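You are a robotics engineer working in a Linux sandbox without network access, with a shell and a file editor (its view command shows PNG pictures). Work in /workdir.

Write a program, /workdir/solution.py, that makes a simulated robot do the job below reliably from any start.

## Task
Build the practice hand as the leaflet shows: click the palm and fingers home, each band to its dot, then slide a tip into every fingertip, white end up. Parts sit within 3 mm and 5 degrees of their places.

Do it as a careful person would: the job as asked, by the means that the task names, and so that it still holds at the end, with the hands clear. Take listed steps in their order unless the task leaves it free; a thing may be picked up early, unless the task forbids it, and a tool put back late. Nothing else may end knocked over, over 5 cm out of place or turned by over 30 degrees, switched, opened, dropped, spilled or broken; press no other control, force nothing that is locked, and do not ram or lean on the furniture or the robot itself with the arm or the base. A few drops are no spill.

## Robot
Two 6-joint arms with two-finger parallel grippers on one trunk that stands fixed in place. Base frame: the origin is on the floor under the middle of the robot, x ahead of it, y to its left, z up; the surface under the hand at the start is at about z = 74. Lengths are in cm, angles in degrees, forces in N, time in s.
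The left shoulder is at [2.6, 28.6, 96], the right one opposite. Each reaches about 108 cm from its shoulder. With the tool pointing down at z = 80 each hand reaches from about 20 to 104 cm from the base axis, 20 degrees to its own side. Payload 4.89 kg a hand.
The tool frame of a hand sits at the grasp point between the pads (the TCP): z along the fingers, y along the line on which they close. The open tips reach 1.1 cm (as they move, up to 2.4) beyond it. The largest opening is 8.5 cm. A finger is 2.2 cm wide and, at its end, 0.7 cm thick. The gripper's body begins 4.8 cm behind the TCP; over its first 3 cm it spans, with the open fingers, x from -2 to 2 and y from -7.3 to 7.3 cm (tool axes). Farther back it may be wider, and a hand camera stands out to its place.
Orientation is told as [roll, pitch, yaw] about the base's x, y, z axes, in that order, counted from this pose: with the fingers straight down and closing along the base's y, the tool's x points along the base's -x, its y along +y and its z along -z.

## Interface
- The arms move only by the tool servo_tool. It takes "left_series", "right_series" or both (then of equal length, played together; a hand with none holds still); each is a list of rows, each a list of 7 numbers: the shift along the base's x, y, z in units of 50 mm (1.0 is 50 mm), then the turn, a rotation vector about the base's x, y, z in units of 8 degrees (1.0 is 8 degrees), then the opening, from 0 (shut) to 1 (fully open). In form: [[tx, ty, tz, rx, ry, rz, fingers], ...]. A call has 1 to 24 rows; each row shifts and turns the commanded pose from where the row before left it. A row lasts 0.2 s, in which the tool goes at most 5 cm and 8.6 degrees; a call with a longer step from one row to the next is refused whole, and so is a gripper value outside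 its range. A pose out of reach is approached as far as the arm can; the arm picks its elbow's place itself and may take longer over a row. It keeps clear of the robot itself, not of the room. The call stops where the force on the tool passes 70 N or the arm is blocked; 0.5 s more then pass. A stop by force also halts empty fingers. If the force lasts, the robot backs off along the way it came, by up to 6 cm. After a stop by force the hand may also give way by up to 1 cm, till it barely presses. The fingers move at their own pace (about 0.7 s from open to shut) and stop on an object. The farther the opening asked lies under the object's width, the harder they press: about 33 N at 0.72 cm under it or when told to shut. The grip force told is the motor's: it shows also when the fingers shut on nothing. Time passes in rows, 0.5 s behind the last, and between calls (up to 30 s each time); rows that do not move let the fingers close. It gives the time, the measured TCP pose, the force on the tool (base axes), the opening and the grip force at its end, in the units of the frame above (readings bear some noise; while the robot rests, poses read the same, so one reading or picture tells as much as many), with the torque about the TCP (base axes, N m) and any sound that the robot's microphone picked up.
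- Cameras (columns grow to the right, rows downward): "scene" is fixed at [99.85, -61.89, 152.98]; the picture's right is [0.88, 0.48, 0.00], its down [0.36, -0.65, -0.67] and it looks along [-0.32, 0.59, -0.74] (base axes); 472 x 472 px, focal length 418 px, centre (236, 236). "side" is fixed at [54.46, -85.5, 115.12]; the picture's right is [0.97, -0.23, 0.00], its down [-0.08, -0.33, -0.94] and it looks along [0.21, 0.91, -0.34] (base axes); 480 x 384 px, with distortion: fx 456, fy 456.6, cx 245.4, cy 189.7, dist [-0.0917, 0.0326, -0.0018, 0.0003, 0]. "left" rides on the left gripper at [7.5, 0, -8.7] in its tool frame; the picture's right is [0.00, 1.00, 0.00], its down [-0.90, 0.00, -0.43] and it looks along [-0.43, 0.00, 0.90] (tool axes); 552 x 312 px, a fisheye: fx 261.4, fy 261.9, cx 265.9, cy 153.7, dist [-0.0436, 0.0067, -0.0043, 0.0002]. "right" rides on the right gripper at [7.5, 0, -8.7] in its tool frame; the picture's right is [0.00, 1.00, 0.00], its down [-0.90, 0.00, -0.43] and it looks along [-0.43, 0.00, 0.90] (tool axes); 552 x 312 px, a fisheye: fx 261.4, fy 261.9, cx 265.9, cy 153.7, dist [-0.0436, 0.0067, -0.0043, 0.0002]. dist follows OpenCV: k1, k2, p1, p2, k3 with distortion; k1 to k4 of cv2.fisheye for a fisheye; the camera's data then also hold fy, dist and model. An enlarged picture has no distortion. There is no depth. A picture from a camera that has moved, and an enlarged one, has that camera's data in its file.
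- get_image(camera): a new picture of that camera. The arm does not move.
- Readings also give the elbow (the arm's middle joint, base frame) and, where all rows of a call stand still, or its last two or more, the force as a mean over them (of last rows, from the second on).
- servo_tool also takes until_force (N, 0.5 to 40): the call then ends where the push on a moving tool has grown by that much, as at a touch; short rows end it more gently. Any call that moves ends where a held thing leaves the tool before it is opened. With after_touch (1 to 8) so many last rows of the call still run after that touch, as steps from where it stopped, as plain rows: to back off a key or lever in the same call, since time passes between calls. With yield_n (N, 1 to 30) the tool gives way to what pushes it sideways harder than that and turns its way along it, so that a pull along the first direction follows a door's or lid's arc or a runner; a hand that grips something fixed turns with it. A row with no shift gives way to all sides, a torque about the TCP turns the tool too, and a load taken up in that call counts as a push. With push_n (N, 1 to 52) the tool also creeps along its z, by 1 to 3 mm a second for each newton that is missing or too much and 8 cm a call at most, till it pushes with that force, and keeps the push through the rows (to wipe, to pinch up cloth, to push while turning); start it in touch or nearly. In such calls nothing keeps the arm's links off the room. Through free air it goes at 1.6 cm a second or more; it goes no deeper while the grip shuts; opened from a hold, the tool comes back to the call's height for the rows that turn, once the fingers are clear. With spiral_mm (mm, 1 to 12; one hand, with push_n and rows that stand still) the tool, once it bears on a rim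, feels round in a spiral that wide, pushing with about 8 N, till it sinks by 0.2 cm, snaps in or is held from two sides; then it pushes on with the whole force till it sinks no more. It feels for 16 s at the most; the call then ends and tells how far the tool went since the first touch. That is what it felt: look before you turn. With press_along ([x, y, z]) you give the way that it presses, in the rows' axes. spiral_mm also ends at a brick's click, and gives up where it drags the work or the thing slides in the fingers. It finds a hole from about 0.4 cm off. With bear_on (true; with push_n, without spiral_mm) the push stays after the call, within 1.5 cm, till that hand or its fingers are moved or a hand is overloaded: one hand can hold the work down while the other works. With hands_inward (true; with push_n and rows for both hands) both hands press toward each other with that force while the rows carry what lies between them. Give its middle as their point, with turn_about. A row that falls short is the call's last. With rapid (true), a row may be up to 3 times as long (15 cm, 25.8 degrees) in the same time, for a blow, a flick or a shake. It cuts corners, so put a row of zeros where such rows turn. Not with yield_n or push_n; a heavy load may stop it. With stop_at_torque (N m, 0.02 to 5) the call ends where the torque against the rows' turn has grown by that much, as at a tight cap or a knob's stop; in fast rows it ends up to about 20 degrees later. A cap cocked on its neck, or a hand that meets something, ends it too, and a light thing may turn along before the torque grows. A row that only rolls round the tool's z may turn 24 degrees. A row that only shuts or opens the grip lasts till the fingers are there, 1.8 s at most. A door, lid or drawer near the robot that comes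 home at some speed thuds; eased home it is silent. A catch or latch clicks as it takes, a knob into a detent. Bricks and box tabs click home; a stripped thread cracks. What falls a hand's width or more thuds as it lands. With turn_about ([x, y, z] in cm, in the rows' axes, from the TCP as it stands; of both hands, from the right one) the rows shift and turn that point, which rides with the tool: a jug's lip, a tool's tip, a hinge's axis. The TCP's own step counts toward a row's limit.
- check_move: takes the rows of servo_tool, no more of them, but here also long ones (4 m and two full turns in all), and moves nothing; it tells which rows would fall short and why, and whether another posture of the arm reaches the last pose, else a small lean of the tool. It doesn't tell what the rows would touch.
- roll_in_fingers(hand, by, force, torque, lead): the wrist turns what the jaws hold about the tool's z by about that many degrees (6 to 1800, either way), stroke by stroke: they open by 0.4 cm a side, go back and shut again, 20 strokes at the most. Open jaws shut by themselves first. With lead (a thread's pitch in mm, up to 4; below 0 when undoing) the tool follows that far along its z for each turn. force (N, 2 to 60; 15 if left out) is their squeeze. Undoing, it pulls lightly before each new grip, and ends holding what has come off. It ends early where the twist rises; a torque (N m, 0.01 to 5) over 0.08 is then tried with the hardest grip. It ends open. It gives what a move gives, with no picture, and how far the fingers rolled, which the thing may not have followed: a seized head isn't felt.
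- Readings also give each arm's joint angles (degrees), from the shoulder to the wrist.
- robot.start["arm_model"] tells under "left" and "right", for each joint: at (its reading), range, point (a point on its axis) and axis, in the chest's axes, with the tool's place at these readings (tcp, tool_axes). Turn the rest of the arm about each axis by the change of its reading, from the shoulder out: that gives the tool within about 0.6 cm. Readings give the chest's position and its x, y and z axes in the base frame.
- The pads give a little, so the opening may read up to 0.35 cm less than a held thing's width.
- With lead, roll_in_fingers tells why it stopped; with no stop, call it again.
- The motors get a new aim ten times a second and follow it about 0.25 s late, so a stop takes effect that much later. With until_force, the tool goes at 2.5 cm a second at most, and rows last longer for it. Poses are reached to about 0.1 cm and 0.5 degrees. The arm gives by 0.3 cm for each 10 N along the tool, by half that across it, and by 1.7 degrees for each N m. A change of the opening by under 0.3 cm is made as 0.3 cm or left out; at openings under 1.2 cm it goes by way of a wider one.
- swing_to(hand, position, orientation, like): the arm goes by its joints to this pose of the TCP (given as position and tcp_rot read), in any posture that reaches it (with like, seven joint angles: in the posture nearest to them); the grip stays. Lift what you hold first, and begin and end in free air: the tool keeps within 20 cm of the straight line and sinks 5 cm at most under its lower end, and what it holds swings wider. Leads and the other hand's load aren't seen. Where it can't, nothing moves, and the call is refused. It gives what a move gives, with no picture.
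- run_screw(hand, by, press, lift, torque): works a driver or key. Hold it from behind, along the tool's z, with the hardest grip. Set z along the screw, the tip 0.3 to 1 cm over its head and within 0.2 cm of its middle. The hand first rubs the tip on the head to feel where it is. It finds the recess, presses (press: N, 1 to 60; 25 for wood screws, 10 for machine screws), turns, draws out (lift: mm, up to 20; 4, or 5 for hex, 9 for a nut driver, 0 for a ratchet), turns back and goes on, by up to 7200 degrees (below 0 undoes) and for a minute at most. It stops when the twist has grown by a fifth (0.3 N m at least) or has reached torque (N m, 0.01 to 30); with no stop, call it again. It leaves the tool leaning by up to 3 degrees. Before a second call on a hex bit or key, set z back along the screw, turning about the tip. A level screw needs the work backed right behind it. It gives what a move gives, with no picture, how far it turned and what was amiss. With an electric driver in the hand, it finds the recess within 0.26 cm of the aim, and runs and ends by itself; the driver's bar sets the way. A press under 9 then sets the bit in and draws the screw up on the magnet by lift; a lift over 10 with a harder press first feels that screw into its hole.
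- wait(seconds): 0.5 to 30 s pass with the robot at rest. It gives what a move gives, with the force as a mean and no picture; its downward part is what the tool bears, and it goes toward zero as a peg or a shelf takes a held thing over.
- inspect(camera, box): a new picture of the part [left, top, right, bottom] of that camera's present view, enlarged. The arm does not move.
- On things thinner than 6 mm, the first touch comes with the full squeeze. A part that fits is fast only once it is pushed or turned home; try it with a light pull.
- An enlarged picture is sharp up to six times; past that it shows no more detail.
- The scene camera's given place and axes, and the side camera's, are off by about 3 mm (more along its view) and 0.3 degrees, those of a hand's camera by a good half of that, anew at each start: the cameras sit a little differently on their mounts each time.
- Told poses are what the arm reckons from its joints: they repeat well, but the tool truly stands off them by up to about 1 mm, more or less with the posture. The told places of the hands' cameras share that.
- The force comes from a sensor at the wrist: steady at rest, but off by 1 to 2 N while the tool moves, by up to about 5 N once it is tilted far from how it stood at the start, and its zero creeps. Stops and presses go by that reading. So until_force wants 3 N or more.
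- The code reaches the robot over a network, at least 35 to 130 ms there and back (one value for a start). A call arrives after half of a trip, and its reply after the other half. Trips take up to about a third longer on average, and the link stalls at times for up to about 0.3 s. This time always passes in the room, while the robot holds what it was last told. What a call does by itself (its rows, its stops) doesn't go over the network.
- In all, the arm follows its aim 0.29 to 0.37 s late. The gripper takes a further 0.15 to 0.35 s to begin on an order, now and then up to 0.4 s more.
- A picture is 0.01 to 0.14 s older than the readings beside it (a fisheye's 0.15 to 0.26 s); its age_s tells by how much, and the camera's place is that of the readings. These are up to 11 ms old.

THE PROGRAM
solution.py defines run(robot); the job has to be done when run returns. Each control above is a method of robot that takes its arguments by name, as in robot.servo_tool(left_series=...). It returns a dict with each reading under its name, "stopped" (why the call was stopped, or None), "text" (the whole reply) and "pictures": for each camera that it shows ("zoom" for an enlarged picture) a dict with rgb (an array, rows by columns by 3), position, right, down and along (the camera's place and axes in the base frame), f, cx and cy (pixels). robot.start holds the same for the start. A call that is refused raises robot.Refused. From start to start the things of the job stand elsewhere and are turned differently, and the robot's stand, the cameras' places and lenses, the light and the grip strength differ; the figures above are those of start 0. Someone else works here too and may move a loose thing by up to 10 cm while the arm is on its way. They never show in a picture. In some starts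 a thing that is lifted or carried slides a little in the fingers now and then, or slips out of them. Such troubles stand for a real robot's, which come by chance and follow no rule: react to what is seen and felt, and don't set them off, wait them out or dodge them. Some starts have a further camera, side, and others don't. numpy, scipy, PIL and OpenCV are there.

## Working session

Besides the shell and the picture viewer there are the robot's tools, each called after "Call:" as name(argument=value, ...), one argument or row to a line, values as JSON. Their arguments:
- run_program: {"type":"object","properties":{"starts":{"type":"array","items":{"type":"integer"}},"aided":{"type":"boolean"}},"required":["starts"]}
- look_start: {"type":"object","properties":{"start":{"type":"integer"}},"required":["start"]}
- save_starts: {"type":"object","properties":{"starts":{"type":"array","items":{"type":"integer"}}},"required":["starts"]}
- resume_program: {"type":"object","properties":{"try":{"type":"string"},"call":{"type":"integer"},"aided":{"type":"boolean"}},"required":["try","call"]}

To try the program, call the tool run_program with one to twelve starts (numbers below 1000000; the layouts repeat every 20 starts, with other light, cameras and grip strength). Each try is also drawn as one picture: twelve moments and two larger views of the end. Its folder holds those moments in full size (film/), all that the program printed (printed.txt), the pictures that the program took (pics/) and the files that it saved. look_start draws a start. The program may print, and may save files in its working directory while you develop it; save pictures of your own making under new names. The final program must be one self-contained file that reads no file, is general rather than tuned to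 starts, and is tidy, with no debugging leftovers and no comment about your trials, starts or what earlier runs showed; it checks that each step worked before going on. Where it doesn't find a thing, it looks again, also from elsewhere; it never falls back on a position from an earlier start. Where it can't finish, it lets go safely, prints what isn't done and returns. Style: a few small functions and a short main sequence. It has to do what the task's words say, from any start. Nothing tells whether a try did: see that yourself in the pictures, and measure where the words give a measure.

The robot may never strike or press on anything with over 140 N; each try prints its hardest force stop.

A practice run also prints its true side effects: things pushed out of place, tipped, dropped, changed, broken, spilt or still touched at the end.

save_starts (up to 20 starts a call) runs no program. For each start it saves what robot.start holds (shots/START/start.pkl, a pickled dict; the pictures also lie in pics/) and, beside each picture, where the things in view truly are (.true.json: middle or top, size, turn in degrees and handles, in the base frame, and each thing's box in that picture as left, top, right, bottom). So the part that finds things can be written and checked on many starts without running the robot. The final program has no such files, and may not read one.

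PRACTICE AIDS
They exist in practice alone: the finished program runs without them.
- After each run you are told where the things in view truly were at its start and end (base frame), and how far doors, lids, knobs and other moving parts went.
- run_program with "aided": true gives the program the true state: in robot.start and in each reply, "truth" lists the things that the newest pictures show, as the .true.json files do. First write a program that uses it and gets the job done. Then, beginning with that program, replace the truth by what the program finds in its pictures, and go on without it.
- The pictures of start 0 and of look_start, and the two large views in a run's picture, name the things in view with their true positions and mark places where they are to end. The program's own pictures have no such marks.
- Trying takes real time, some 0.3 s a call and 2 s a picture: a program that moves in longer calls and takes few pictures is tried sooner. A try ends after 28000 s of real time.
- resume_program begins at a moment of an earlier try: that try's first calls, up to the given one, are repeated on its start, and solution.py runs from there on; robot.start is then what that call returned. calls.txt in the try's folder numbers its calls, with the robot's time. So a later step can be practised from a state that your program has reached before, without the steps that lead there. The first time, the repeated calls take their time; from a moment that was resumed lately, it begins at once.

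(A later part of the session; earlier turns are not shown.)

Call:
run_program(
  starts=[300,301,302,303,304,305,306,307,308,309],
)

```text
start 300: the program ran to its end; ended at 1158 s after 595 calls; force stops 0; side effects: none; picture: runs/072_start300/film.png
truly, at the start (base frame, cm): hand stand middle [78.3, -1.0, 77.1], turned -90.0 degrees; gold wrist cuff middle [80.9, 37.3, 75.9], turned -129.0 degrees; long french tip middle [79.6, -19.1, 77.0], turned -90.0 degrees; long french tip middle [79.6, -24.1, 77.0], turned -90.0 degrees; long french tip middle [79.7, -29.1, 77.0], turned -90.0 degrees; long french tip middle [79.7, -34.1, 77.0], turned -90.0 degrees; long french tip middle [79.5, -39.1, 77.0], turned -90.0 degrees; practice palm middle [83.4, 23.4, 76.5], turned -31.0 degrees; practice thumb middle [57.2, 30.7, 75.0], turned 13.0 degrees; index finger middle [67.8, 17.7, 79.4], turned -89.0 degrees; middle finger middle [67.7, 22.7, 79.8], turned -89.0 degrees; ring finger middle [67.3, 37.7, 79.5], turned -89.0 degrees; little finger middle [67.6, 27.7, 78.7], turned -89.0 degrees; right practice hand parts board middle [79.6, -29.1, 75.1], turned -90.0 degrees; left practice hand parts board middle [73.1, 27.8, 75.3], turned -89.0 degrees
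truly, at the end (base frame, cm): hand stand middle [78.3, -1.0, 77.1], turned -90.0 degrees; gold wrist cuff middle [78.3, -1.0, 76.7], turned -90.0 degrees; long french tip middle [78.0, 0.1, 95.5], turned -89.0 degrees; long french tip middle [78.0, -2.1, 94.9], turned -90.0 degrees; long french tip middle [78.0, 2.3, 94.7], turned -90.0 degrees; long french tip middle [78.0, -4.3, 93.3], turned -90.0 degrees; long french tip middle [78.1, 4.8, 88.5], turned -90.0 degrees; practice palm middle [78.3, 0.3, 82.7], turned -90.0 degrees; practice thumb middle [78.3, 4.8, 85.2], turned -89.0 degrees; index finger middle [78.3, 2.3, 90.6], turned -90.0 degrees; middle finger middle [78.3, 0.1, 91.0], turned -90.0 degrees; ring finger middle [78.3, -2.1, 90.7], turned -91.0 degrees; little finger middle [78.3, -4.3, 89.9], turned -90.0 degrees; left practice hand parts board middle [73.1, 27.8, 75.3], turned -89.0 degrees

start 301: the program ran to its end; ended at 1954 s after 993 calls; force stops 0; side effects: none; picture: runs/072_start301/film.png
truly, at the start (base frame, cm): hand stand middle [73.3, 9.0, 77.1], turned -90.0 degrees; gold wrist cuff middle [81.3, 33.6, 75.5], turned -116.0 degrees; long french tip middle [72.4, -10.8, 77.0], turned -86.0 degrees; long french tip middle [72.7, -15.8, 77.0], turned -86.0 degrees; long french tip middle [73.2, -20.8, 77.0], turned -86.0 degrees; long french tip middle [73.5, -25.8, 77.0], turned -86.0 degrees; long french tip middle [73.7, -30.8, 77.0], turned -86.0 degrees; practice palm middle [79.9, 48.1, 76.3], turned 44.0 degrees; practice thumb middle [61.3, 54.3, 75.0], turned 157.0 degrees; index finger middle [63.8, 28.2, 79.4], turned -90.0 degrees; middle finger middle [63.8, 33.2, 79.8], turned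 -90.0 degrees; ring finger middle [63.8, 48.2, 79.5], turned -90.0 degrees; little finger middle [63.8, 38.2, 78.7], turned -90.0 degrees; right practice hand parts board middle [73.1, -20.8, 75.1], turned -86.0 degrees; left practice hand parts board middle [69.3, 38.2, 75.3], turned -90.0 degrees
truly, at the end (base frame, cm): hand stand middle [73.3, 9.0, 77.1], turned -90.0 degrees; gold wrist cuff middle [73.3, 9.0, 76.7], turned -90.0 degrees; long french tip middle [73.0, 12.3, 94.7], turned -90.0 degrees; long french tip middle [73.0, 10.1, 95.5], turned 89.0 degrees; long french tip middle [73.1, 14.8, 88.5], turned -90.0 degrees; long french tip middle [73.0, 5.7, 93.3], turned -91.0 degrees; long french tip middle [72.9, 7.9, 94.9], turned 89.0 degrees; practice palm middle [73.3, 10.3, 82.7], turned -90.0 degrees; practice thumb middle [73.3, 14.8, 85.2], turned -90.0 degrees; index finger middle [73.3, 12.3, 90.6], turned -90.0 degrees; middle finger middle [73.3, 10.1, 91.0], turned -90.0 degrees; ring finger middle [73.3, 7.9, 90.7], turned -90.0 degrees; little finger middle [73.3, 5.7, 89.9], turned -90.0 degrees; left practice hand parts board middle [69.4, 38.2, 75.3], turned -90.0 degrees
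tip 2: the right hand did not get to its place (stopped in row 24 (right hand): the held thing left the tool; the commanded pose is now the measured one)
tip 2: the right hand did not get to its place (stopped in row 17 (right hand): the held thing left the tool; the commanded pose is now the measured one)
tip 5: the jaws missed it
tip 5: it has slipped out
tip 5: it has slipped out
tip 4: it has shifted in the jaws
tip 4: it does not sit in the jaws as it should
tip 4: the jaws missed it

start 302: the program ran to its end; ended at 1399 s after 656 calls; force stops 0; side effects: none; picture: runs/072_start302/film.png
truly, at the start (base frame, cm): hand stand middle [58.3, 9.0, 77.1], turned -90.0 degrees; gold wrist cuff middle [56.6, 46.7, 75.9], turned -61.0 degrees; long french tip middle [53.1, -9.5, 77.0], turned -111.0 degrees; long french tip middle [51.3, -14.2, 77.0], turned -111.0 degrees; long french tip middle [49.7, -18.9, 77.0], turned -111.0 degrees; long french tip middle [47.9, -23.6, 77.0], turned -111.0 degrees; long french tip middle [46.0, -28.2, 77.0], turned -111.0 degrees; practice palm middle [64.6, 31.8, 76.5], turned 7.0 degrees; practice thumb middle [47.0, 39.2, 75.8], turned 92.0 degrees; index finger middle [50.7, 28.8, 79.4], turned -88.0 degrees; middle finger middle [50.5, 33.8, 79.8], turned -88.0 degrees; ring finger middle [50.0, 48.8, 79.5], turned -88.0 degrees; little finger middle [50.3, 38.8, 78.7], turned -88.0 degrees; left practice hand parts board middle [55.8, 39.0, 75.3], turned -88.0 degrees; right practice hand parts board middle [49.6, -18.9, 75.1], turned -111.0 degrees; practice hand leaflet middle [93.6, 19.7, 87.3], turned -101.0 degrees
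truly, at the end (base frame, cm): hand stand middle [58.3, 9.0, 77.1], turned -90.0 degrees; gold wrist cuff middle [58.3, 9.0, 76.7], turned -90.0 degrees; long french tip middle [58.0, 10.1, 95.5], turned -89.0 degrees; long french tip middle [57.9, 7.9, 94.9], turned -89.0 degrees; long french tip middle [58.0, 12.3, 94.7], turned -90.0 degrees; long french tip middle [58.0, 5.7, 93.3], turned -90.0 degrees; long french tip middle [58.0, 14.8, 88.5], turned -90.0 degrees; practice palm middle [58.3, 10.3, 82.7], turned -90.0 degrees; practice thumb middle [58.3, 14.8, 85.2], turned -90.0 degrees; index finger middle [58.3, 12.3, 90.6], turned -92.0 degrees; middle finger middle [58.3, 10.1, 91.0], turned -91.0 degrees; ring finger middle [58.3, 7.9, 90.7], turned -90.0 degrees; little finger middle [58.3, 5.7, 89.9], turned -90.0 degrees; left practice hand parts board middle [56.1, 38.8, 75.3], turned -89.0 degrees; right practice hand parts board middle [49.8, -19.0, 75.1], turned -110.0 degrees
thumb: it has shifted in the jaws
thumb: it has shifted in the jaws

start 303: the program ran to its end; ended at 1308 s after 659 calls; force stops 0; side effects: none; picture: runs/072_start303/film.png
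truly, at the start (base frame, cm): hand stand middle [73.3, 14.0, 77.1], turned -90.0 degrees; gold wrist cuff middle [89.8, 59.6, 75.1], turned -89.0 degrees; long french tip middle [66.3, -4.4, 77.0], turned -111.0 degrees; long french tip middle [64.6, -9.1, 77.0], turned -111.0 degrees; long french tip middle [62.9, -13.8, 77.0], turned -111.0 degrees; long french tip middle [61.1, -18.5, 77.0], turned -111.0 degrees; long french tip middle [59.2, -23.1, 77.0], turned -111.0 degrees; practice palm middle [72.2, 36.2, 79.7], turned -40.0 degrees; practice thumb middle [59.5, 55.7, 75.8], turned 66.0 degrees; index finger middle [63.8, 33.2, 79.4], turned -90.0 degrees; middle finger middle [63.8, 38.2, 79.8], turned -90.0 degrees; ring finger middle [63.8, 53.2, 79.5], turned -90.0 degrees; little finger middle [63.8, 43.2, 78.7], turned -90.0 degrees; left practice hand parts board middle [69.3, 43.2, 75.3], turned -90.0 degrees; right practice hand parts board middle [62.8, -13.8, 75.1], turned -111.0 degrees
truly, at the end (base frame, cm): hand stand middle [73.3, 14.0, 77.1], turned -90.0 degrees; gold wrist cuff middle [73.3, 14.0, 76.7], turned -90.0 degrees; long french tip middle [73.0, 10.7, 93.3], turned -90.0 degrees; long french tip middle [73.0, 12.9, 94.9], turned -90.0 degrees; long french tip middle [73.0, 17.3, 94.7], turned -89.0 degrees; long french tip middle [73.0, 15.1, 95.5], turned 90.0 degrees; long french tip middle [73.0, 19.8, 88.5], turned -90.0 degrees; practice palm middle [73.3, 15.3, 82.7], turned -90.0 degrees; practice thumb middle [73.3, 19.8, 85.2], turned -90.0 degrees; index finger middle [73.3, 17.3, 90.6], turned -90.0 degrees; middle finger middle [73.3, 15.1, 91.0], turned -90.0 degrees; ring finger middle [73.3, 12.9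, 90.7], turned -90.0 degrees; little finger middle [73.3, 10.7, 89.9], turned -90.0 degrees; left practice hand parts board middle [69.4, 43.2, 75.3], turned -90.0 degrees; right practice hand parts board middle [63.0, -14.0, 75.1], turned -110.0 degrees
tip 1: the right hand did not get to its place (stopped in row 12 (right hand): the held thing left the tool; the commanded pose is now the measured one)
tip 5: it has slipped out

start 304: the program ran to its end; ended at 1215 s after 644 calls; force stops 0; side effects: none; picture: runs/072_start304/film.png
truly, at the start (base frame, cm): hand stand middle [68.3, 4.0, 77.1], turned -90.0 degrees; gold wrist cuff middle [75.7, 47.0, 75.1], turned 161.0 degrees; long french tip middle [63.8, -14.7, 77.0], turned -72.0 degrees; long french tip middle [65.4, -19.5, 77.0], turned -72.0 degrees; long french tip middle [67.1, -24.2, 77.0], turned -72.0 degrees; long french tip middle [68.6, -29.0, 77.0], turned -72.0 degrees; long french tip middle [70.0, -33.8, 77.0], turned -72.0 degrees; practice palm middle [69.1, 30.7, 79.7], turned -14.0 degrees; practice thumb middle [50.7, 29.4, 75.3], turned -134.0 degrees; index finger middle [56.9, 22.6, 79.4], turned -95.0 degrees; middle finger middle [57.3, 27.6, 79.8], turned -95.0 degrees; ring finger middle [58.6, 42.5, 79.5], turned -95.0 degrees; little finger middle [57.7, 32.6, 78.7], turned -95.0 degrees; left practice hand parts board middle [63.2, 32.1, 75.3], turned -95.0 degrees; right practice hand parts board middle [67.0, -24.2, 75.1], turned -72.0 degrees
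truly, at the end (base frame, cm): hand stand middle [68.3, 4.0, 77.1], turned -90.0 degrees; gold wrist cuff middle [68.3, 4.0, 76.7], turned -90.0 degrees; long french tip middle [68.0, 5.1, 95.5], turned -90.0 degrees; long french tip middle [68.0, 0.7, 93.3], turned -90.0 degrees; long french tip middle [68.0, 2.9, 94.9], turned -90.0 degrees; long french tip middle [68.0, 7.3, 94.7], turned -90.0 degrees; long french tip middle [68.0, 9.8, 88.5], turned -90.0 degrees; practice palm middle [68.3, 5.3, 82.7], turned -90.0 degrees; practice thumb middle [68.3, 9.8, 85.2], turned -89.0 degrees; index finger middle [68.3, 7.3, 90.6], turned -90.0 degrees; middle finger middle [68.3, 5.1, 91.0], turned -91.0 degrees; ring finger middle [68.3, 2.9, 90.7], turned -90.0 degrees; little finger middle [68.3, 0.7, 89.9], turned -91.0 degrees; left practice hand parts board middle [63.2, 32.1, 75.3], turned -95.0 degrees; right practice hand parts board middle [66.6, -24.4, 75.1], turned -72.0 degrees
tip 5: the right hand did not get to its place (stopped in row 14 (right hand): the held thing left the tool; the commanded pose is now the measured one)
tip 3: it has slipped out

start 305: the program ran to its end; ended at 1086 s after 571 calls; force stops 0; side effects: none; picture: runs/072_start305/film.png
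truly, at the start (base frame, cm): hand stand middle [78.3, 9.0, 77.1], turned -90.0 degrees; gold wrist cuff middle [81.9, 50.9, 75.9], turned -26.0 degrees; long french tip middle [72.0, -9.8, 77.0], turned -70.0 degrees; long french tip middle [73.7, -14.5, 77.0], turned -70.0 degrees; long french tip middle [75.6, -19.2, 77.0], turned -70.0 degrees; long french tip middle [77.3, -23.8, 77.0], turned -70.0 degrees; long french tip middle [78.9, -28.6, 77.0], turned -70.0 degrees; practice palm middle [75.8, 28.9, 76.5], turned -91.0 degrees; practice thumb middle [58.2, 32.8, 75.0], turned 28.0 degrees; index finger middle [68.8, 28.2, 79.4], turned -90.0 degrees; middle finger middle [68.8, 33.2, 79.8], turned -90.0 degrees; ring finger middle [68.8, 48.2, 79.5], turned -90.0 degrees; little finger middle [68.8, 38.2, 78.7], turned -90.0 degrees; right practice hand parts board middle [75.5, -19.2, 75.1], turned -70.0 degrees; left practice hand parts board middle [74.3, 38.2, 75.3], turned -90.0 degrees
truly, at the end (base frame, cm): hand stand middle [78.3, 9.0, 77.1], turned -90.0 degrees; gold wrist cuff middle [78.3, 9.0, 76.7], turned -90.0 degrees; long french tip middle [78.0, 10.1, 95.5], turned -89.0 degrees; long french tip middle [78.0, 7.9, 94.9], turned -90.0 degrees; long french tip middle [78.0, 12.3, 94.7], turned -90.0 degrees; long french tip middle [78.0, 14.8, 88.5], turned -90.0 degrees; long french tip middle [78.0, 5.7, 93.3], turned -90.0 degrees; practice palm middle [78.3, 10.3, 82.7], turned -90.0 degrees; practice thumb middle [78.3, 14.8, 85.2], turned -90.0 degrees; index finger middle [78.3, 12.3, 90.6], turned -90.0 degrees; middle finger middle [78.3, 10.1, 91.0], turned -89.0 degrees; ring finger middle [78.3, 7.9, 90.7], turned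 -90.0 degrees; little finger middle [78.3, 5.7, 89.9], turned -90.0 degrees; left practice hand parts board middle [74.3, 38.2, 75.3], turned -90.0 degrees

start 306: the program ran to its end; ended at 1185 s after 608 calls; force stops 0; side effects: none; picture: runs/072_start306/film.png
truly, at the start (base frame, cm): hand stand middle [68.3, -1.0, 77.1], turned -90.0 degrees; gold wrist cuff middle [69.6, 40.3, 75.9], turned 39.0 degrees; long french tip middle [56.5, -18.3, 77.0], turned -81.0 degrees; long french tip middle [57.3, -23.2, 77.0], turned -81.0 degrees; long french tip middle [58.2, -28.2, 77.0], turned -81.0 degrees; long french tip middle [59.0, -33.1, 77.0], turned -81.0 degrees; long french tip middle [59.6, -38.1, 77.0], turned -81.0 degrees; practice palm middle [74.1, 23.2, 76.5], turned 39.0 degrees; practice thumb middle [52.6, 36.2, 75.0], turned -121.0 degrees; index finger middle [58.7, 18.9, 79.4], turned -92.0 degrees; middle finger middle [58.9, 23.9, 79.8], turned -92.0 degrees; ring finger middle [59.4, 38.8, 79.5], turned -92.0 degrees; little finger middle [59.1, 28.8, 78.7], turned -92.0 degrees; right practice hand parts board middle [58.1, -28.2, 75.1], turned -81.0 degrees; left practice hand parts board middle [64.5, 28.7, 75.3], turned -92.0 degrees; practice hand leaflet middle [101.6, 6.4, 87.3], turned -105.0 degrees
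truly, at the end (base frame, cm): hand stand middle [68.3, -1.0, 77.1], turned -90.0 degrees; gold wrist cuff middle [68.3, -1.0, 76.7], turned -90.0 degrees; long french tip middle [68.0, 0.2, 95.5], turned -89.0 degrees; long french tip middle [68.0, -2.1, 94.9], turned -90.0 degrees; long french tip middle [68.0, 2.3, 94.7], turned -90.0 degrees; long french tip middle [68.0, -4.3, 93.3], turned -90.0 degrees; long french tip middle [68.0, 4.8, 88.5], turned -89.0 degrees; practice palm middle [68.3, 0.3, 82.7], turned -90.0 degrees; practice thumb middle [68.3, 4.8, 85.2], turned -90.0 degrees; index finger middle [68.3, 2.3, 90.6], turned -90.0 degrees; middle finger middle [68.3, 0.1, 91.0], turned -90.0 degrees; ring finger middle [68.3, -2.1, 90.7], turned -91.0 degrees; little finger middle [68.3, -4.3, 89.9], turned -91.0 degrees; right practice hand parts board middle [57.8, -28.2, 75.1], turned -81.0 degrees; left practice hand parts board middle [64.5, 28.7, 75.3], turned -92.0 degrees
cuff: it is no longer where it was

start 307: the program ran to its end; ended at 1097 s after 562 calls; force stops 0; side effects: none; picture: runs/072_start307/film.png
truly, at the start (base frame, cm): hand stand middle [73.3, 9.0, 77.1], turned -90.0 degrees; gold wrist cuff middle [77.7, 43.9, 75.9], turned 99.0 degrees; long french tip middle [64.1, -8.8, 77.0], turned -91.0 degrees; long french tip middle [64.0, -13.8, 77.0], turned -91.0 degrees; long french tip middle [64.1, -18.8, 77.0], turned -91.0 degrees; long french tip middle [64.0, -23.8, 77.0], turned -91.0 degrees; long french tip middle [63.8, -28.8, 77.0], turned -91.0 degrees; practice palm middle [79.6, 28.9, 76.4], turned -20.0 degrees; practice thumb middle [65.2, 54.6, 75.0], turned -38.0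 degrees; index finger middle [63.7, 28.8, 79.4], turned -91.0 degrees; middle finger middle [63.9, 33.8, 79.8], turned -91.0 degrees; ring finger middle [64.2, 48.8, 79.5], turned -91.0 degrees; little finger middle [64.0, 38.8, 78.7], turned -91.0 degrees; right practice hand parts board middle [64.0, -18.8, 75.1], turned -91.0 degrees; left practice hand parts board middle [69.5, 38.7, 75.3], turned -91.0 degrees
truly, at the end (base frame, cm): hand stand middle [73.3, 9.0, 77.1], turned -90.0 degrees; gold wrist cuff middle [73.3, 9.0, 76.7], turned -90.0 degrees; long french tip middle [73.0, 10.1, 95.5], turned -90.0 degrees; long french tip middle [73.0, 7.9, 94.9], turned -89.0 degrees; long french tip middle [73.0, 12.3, 94.7], turned -89.0 degrees; long french tip middle [72.9, 5.7, 93.3], turned -90.0 degrees; long french tip middle [73.0, 14.8, 88.5], turned -90.0 degrees; practice palm middle [73.3, 10.3, 82.7], turned -90.0 degrees; practice thumb middle [73.3, 14.8, 85.2], turned -90.0 degrees; index finger middle [73.3, 12.3, 90.6], turned -90.0 degrees; middle finger middle [73.3, 10.1, 91.0], turned -90.0 degrees; ring finger middle [73.3, 7.9, 90.7], turned -90.0 degrees; little finger middle [73.3, 5.7, 89.9], turned -90.0 degrees; left practice hand parts board middle [69.5, 38.7, 75.3], turned -91.0 degrees; right practice hand parts board middle [64.0, -18.8, 75.1], turned -91.0 degrees

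start 308: the program ran to its end; ended at 1084 s after 570 calls; force stops 0; side effects: none; picture: runs/072_start308/film.png
truly, at the start (base frame, cm): hand stand middle [73.3, -1.0, 77.1], turned -90.0 degrees; gold wrist cuff middle [80.0, 43.6, 75.1], turned 171.0 degrees; long french tip middle [73.8, -20.6, 77.0], turned -111.0 degrees; long french tip middle [72.0, -25.3, 77.0], turned -111.0 degrees; long french tip middle [70.4, -30.0, 77.0], turned -111.0 degrees; long french tip middle [68.6, -34.7, 77.0], turned -111.0 degrees; long french tip middle [66.7, -39.3, 77.0], turned -111.0 degrees; practice palm middle [80.0, 21.2, 76.4], turned 122.0 degrees; practice thumb middle [57.1, 14.7, 75.0], turned 58.0 degrees; index finger middle [63.8, 18.2, 79.4], turned -90.0 degrees; middle finger middle [63.8, 23.2, 79.8], turned -90.0 degrees; ring finger middle [63.8, 38.2, 79.5], turned -90.0 degrees; little finger middle [63.8, 28.2, 78.7], turned -90.0 degrees; right practice hand parts board middle [70.3, -30.0, 75.1], turned -111.0 degrees; left practice hand parts board middle [69.3, 28.2, 75.3], turned -90.0 degrees
truly, at the end (base frame, cm): hand stand middle [73.3, -1.0, 77.1], turned -90.0 degrees; gold wrist cuff middle [73.3, -1.0, 76.7], turned -90.0 degrees; long french tip middle [73.0, 0.1, 95.5], turned -89.0 degrees; long french tip middle [73.0, -2.0, 94.9], turned -90.0 degrees; long french tip middle [73.0, 2.3, 94.7], turned -89.0 degrees; long french tip middle [73.0, -4.3, 93.3], turned -89.0 degrees; long french tip middle [73.0, 4.9, 88.5], turned -90.0 degrees; practice palm middle [73.3, 0.3, 82.7], turned -90.0 degrees; practice thumb middle [73.3, 4.8, 85.2], turned -90.0 degrees; index finger middle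 [73.3, 2.3, 90.6], turned -89.0 degrees; middle finger middle [73.3, 0.1, 91.0], turned -90.0 degrees; ring finger middle [73.3, -2.1, 90.7], turned -90.0 degrees; little finger middle [73.3, -4.3, 89.9], turned -91.0 degrees; left practice hand parts board middle [69.3, 28.3, 75.3], turned -90.0 degrees; right practice hand parts board middle [69.9, -29.9, 75.1], turned -112.0 degrees

start 309: the program ran to its end; ended at 1116 s after 576 calls; force stops 0; side effects: none; picture: runs/072_start309/film.png
truly, at the start (base frame, cm): hand stand middle [73.3, 4.0, 77.1], turned -90.0 degrees; gold wrist cuff middle [77.9, 33.9, 75.9], turned 36.0 degrees; long french tip middle [68.4, -21.2, 77.0], turned -91.0 degrees; long french tip middle [68.5, -26.2, 77.0], turned -91.0 degrees; long french tip middle [68.4, -31.2, 77.0], turned -91.0 degrees; long french tip middle [68.2, -36.2, 77.0], turned -91.0 degrees; practice palm middle [75.4, 23.7, 76.5], turned 16.0 degrees; practice thumb middle [59.8, 37.4, 75.8], turned 97.0 degrees; index finger middle [63.5, 23.2, 79.4], turned -87.0 degrees; middle finger middle [63.3, 28.2, 79.8], turned -87.0 degrees; ring finger middle [62.7, 43.2, 79.5], turned -87.0 degrees; little finger middle [63.1, 33.2, 78.7], turned -87.0 degrees; right practice hand parts board middle [68.4, -26.2, 75.1], turned -91.0 degrees; left practice hand parts board middle [68.6, 33.4, 75.3], turned -87.0 degrees
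truly, at the end (base frame, cm): hand stand middle [73.3, 4.0, 77.1], turned -90.0 degrees; gold wrist cuff middle [73.3, 4.0, 76.7], turned -90.0 degrees; long french tip middle [73.0, 5.2, 95.5], turned -90.0 degrees; long french tip middle [73.0, 3.0, 94.9], turned -89.0 degrees; long french tip middle [73.0, 7.4, 94.7], turned -90.0 degrees; long french tip middle [73.0, 0.8, 93.3], turned -90.0 degrees; long french tip middle [73.0, 9.8, 88.5], turned -90.0 degrees; practice palm middle [73.3, 5.3, 82.7], turned -90.0 degrees; practice thumb middle [73.3, 9.8, 85.2], turned -90.0 degrees; index finger middle [73.3, 7.3, 90.6], turned -90.0 degrees; middle finger middle [73.3, 5.1, 91.0], turned -90.0 degrees; ring finger middle [73.3, 2.9, 90.7], turned -90.0 degrees; little finger middle [73.3, 0.7, 89.9], turned -90.0 degrees; left practice hand parts board middle [68.9, 33.7, 75.3], turned -88.0 degrees; right practice hand parts board middle [68.2, -26.2, 75.1], turned -91.0 degrees
```

```bash
cd /workdir/dev; cat mont.py; ls ../runs/072_start301/film; ls ../runs/072_start301/pics | tail -12
```

```text
import sys, cv2, numpy as np
out, cols, size = sys.argv[1], int(sys.argv[2]), int(sys.argv[3])
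ims=[]
for f in sys.argv[4:]:
    i=cv2.imread(f); s=size/max(i.shape[:2]); i=cv2.resize(i,None,fx=s,fy=s,interpolation=cv2.INTER_AREA if s<1 else cv2.INTER_CUBIC)
    c=np.zeros((size,size,3),np.uint8); c[:i.shape[0],:i.shape[1]]=i[:size,:size]
    cv2.putText(c,f.split('/')[-1][:-4],(3,14),0,0.5,(0,255,255),1); ims.append(c)
while len(ims)%cols: ims.append(ims[0]*0)
cv2.imwrite(out,np.vstack([np.hstack(ims[i:i+cols]) for i in range(0,len(ims),cols)]))
00_0s.png
01_56s.png
02_112s.png
03_173s.png
04_289s.png
05_461s.png
06_705s.png
07_920s.png
08_1139s.png
09_1333s.png
10_1646s.png
11_1954s.png
963_zoom.json
963_zoom.png
967_zoom.json
967_zoom.png
971_zoom.json
971_zoom.png
972_zoom.json
972_zoom.png
995_zoom.json
995_zoom.png
999_zoom.json
999_zoom.png
```

```bash
cd /workdir/dev; F=""; for s in 300 301 302 303 304; do d=../runs/072_start$s/pics; F="$F $(ls $d/*_zoom.png | sort -V | tail -5 | sed -n '1p;4p;5p')"; done; python mont.py ../v/a.png 6 300 $F; F=""; for s in 305 306 307 308 309; do d=../runs/072_start$s/pics; F="$F $(ls $d/*_zoom.png | sort -V | tail -5 | sed -n '1p;4p;5p')"; done; python mont.py ../v/b.png 6 300 $F
```

```text
(no output)
```

View /workdir/v/a.png

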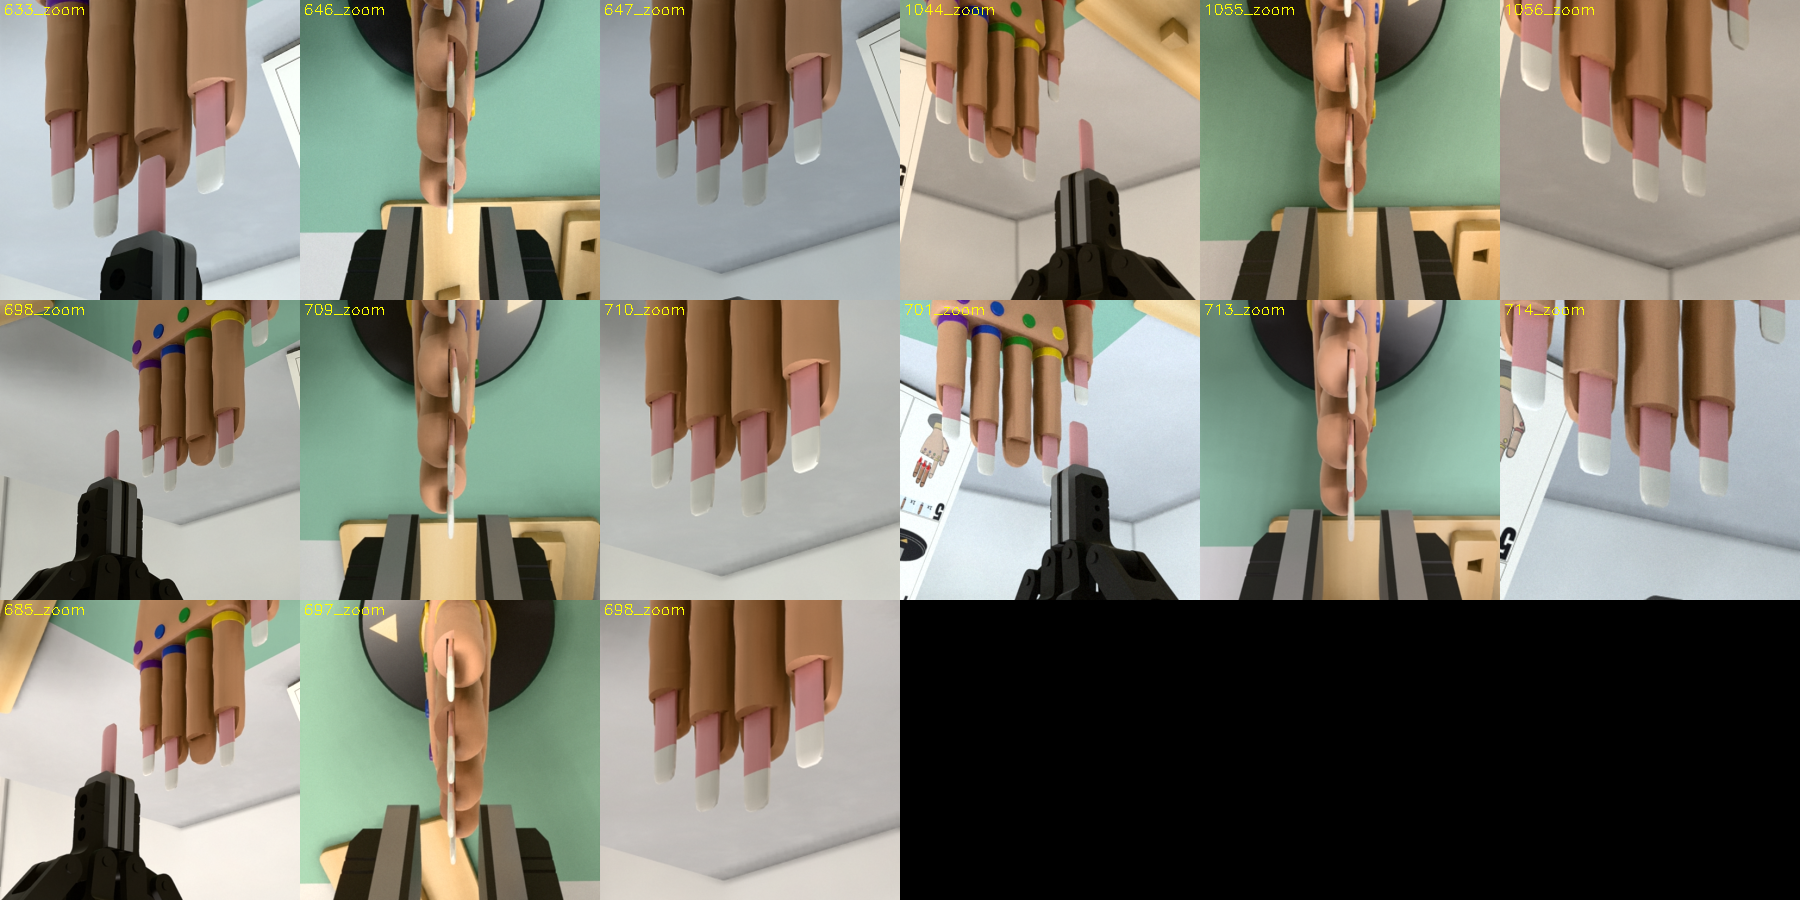

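View /workdir/v/b.png

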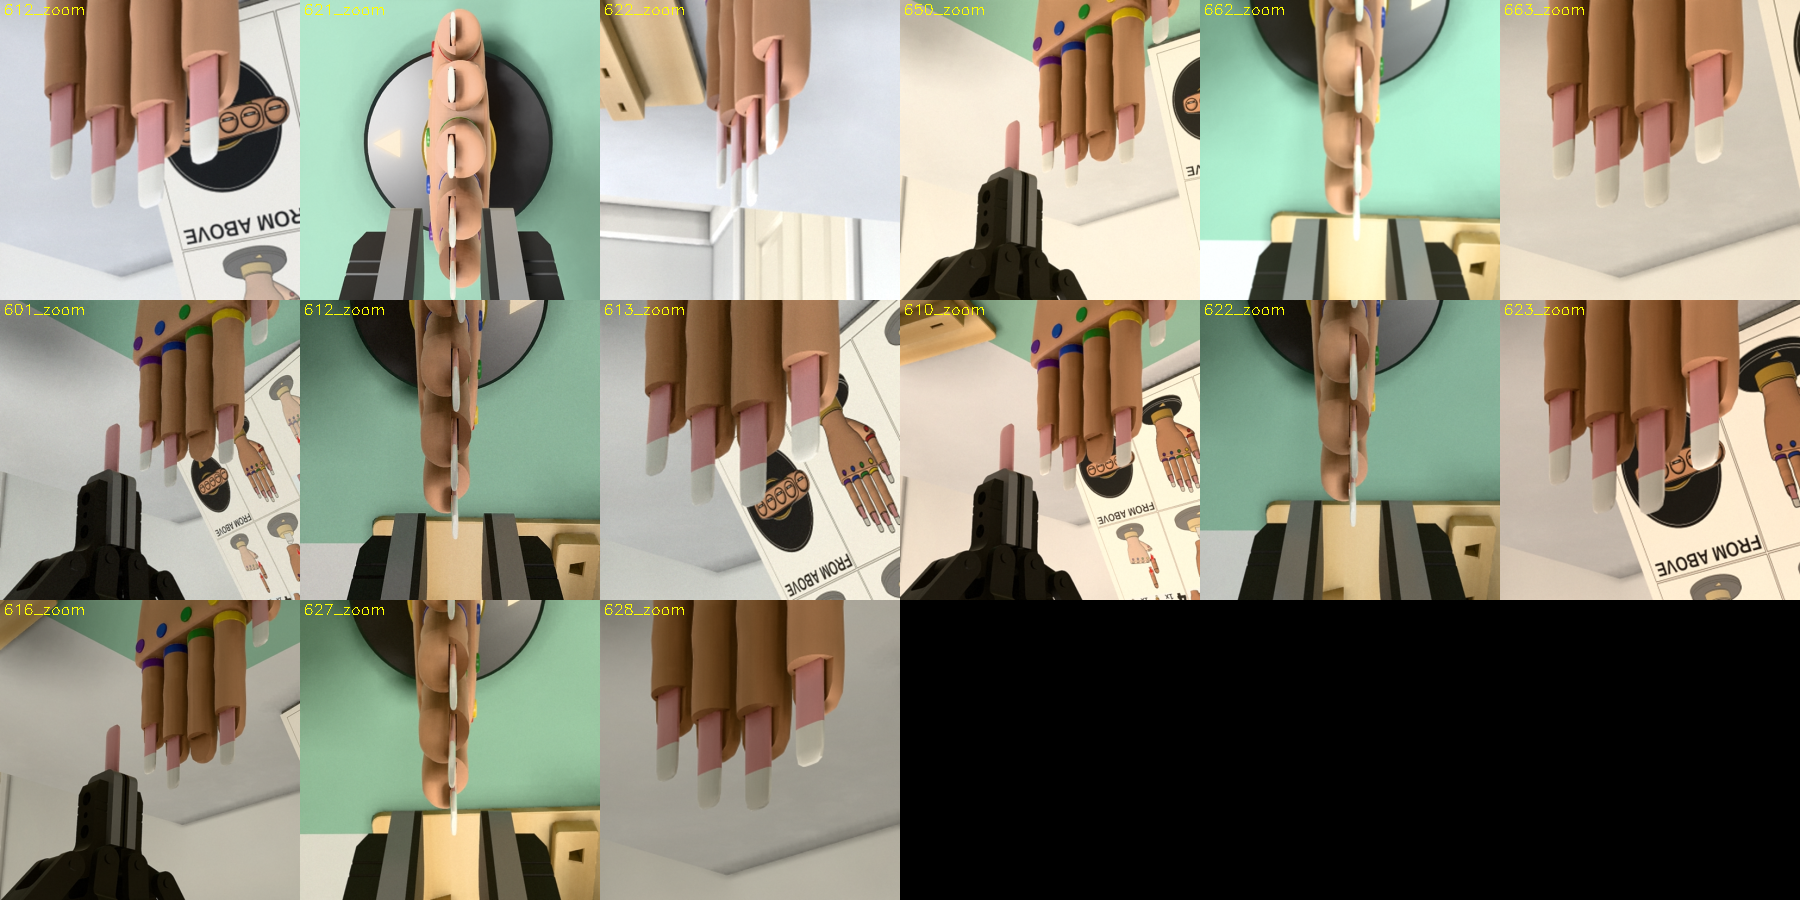

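```bash
cd /workdir/dev; F="$(ls ../runs/072_start300/pics/*_zoom.png | sort -V | tail -9 | head -4) $(ls ../runs/072_start305/pics/*_zoom.png | sort -V | tail -11 | head -4)"; python mont.py ../v/a.png 4 320 $F; cp clean_v7.py /workdir/dev/final_v7.py; cmp ../solution.py clean_v7.py && echo v7; grep -n -i "start\b\|trial\|debug\|open(\|pickle\|truth\|imwrite" ../solution.py | head -30; wc ../solution.py; python -m pyflakes ../solution.py 2>&1 | head
```

```text
v7
567:        model = robot.start["arm_model"][side]
569:        self.chest = pose(np.array(robot.start["chest axes"]).T, robot.start["chest position"])
578:        self.note(robot.start)
580:        self.lens = robot.start["pictures"][side]
623:    def line(self, start, target, pace, in_air=False):
625:        step, spin = gap(start, target)
626:        ends = [self.posture(T, SLACK) for T in (start, target)] if in_air else [None]
631:            way.append(nudge(start, part * step, part * spin))
1084:    for start in (old, pose(old[:3, :3], [*disc_on_mat(views, around(bench.centre, 13))[:2, 3], old[2, 3]])):
1085:        built = [(shape_of(name), start @ inverse(old) @ bench.places[name]) for name in bench.built]
1086:        T, merit = recognise(SHAPES["stand"], [start], views, built, twists, spread)
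 1791 12083 89775 ../solution.py
python3.13: No module named pyflakes
```

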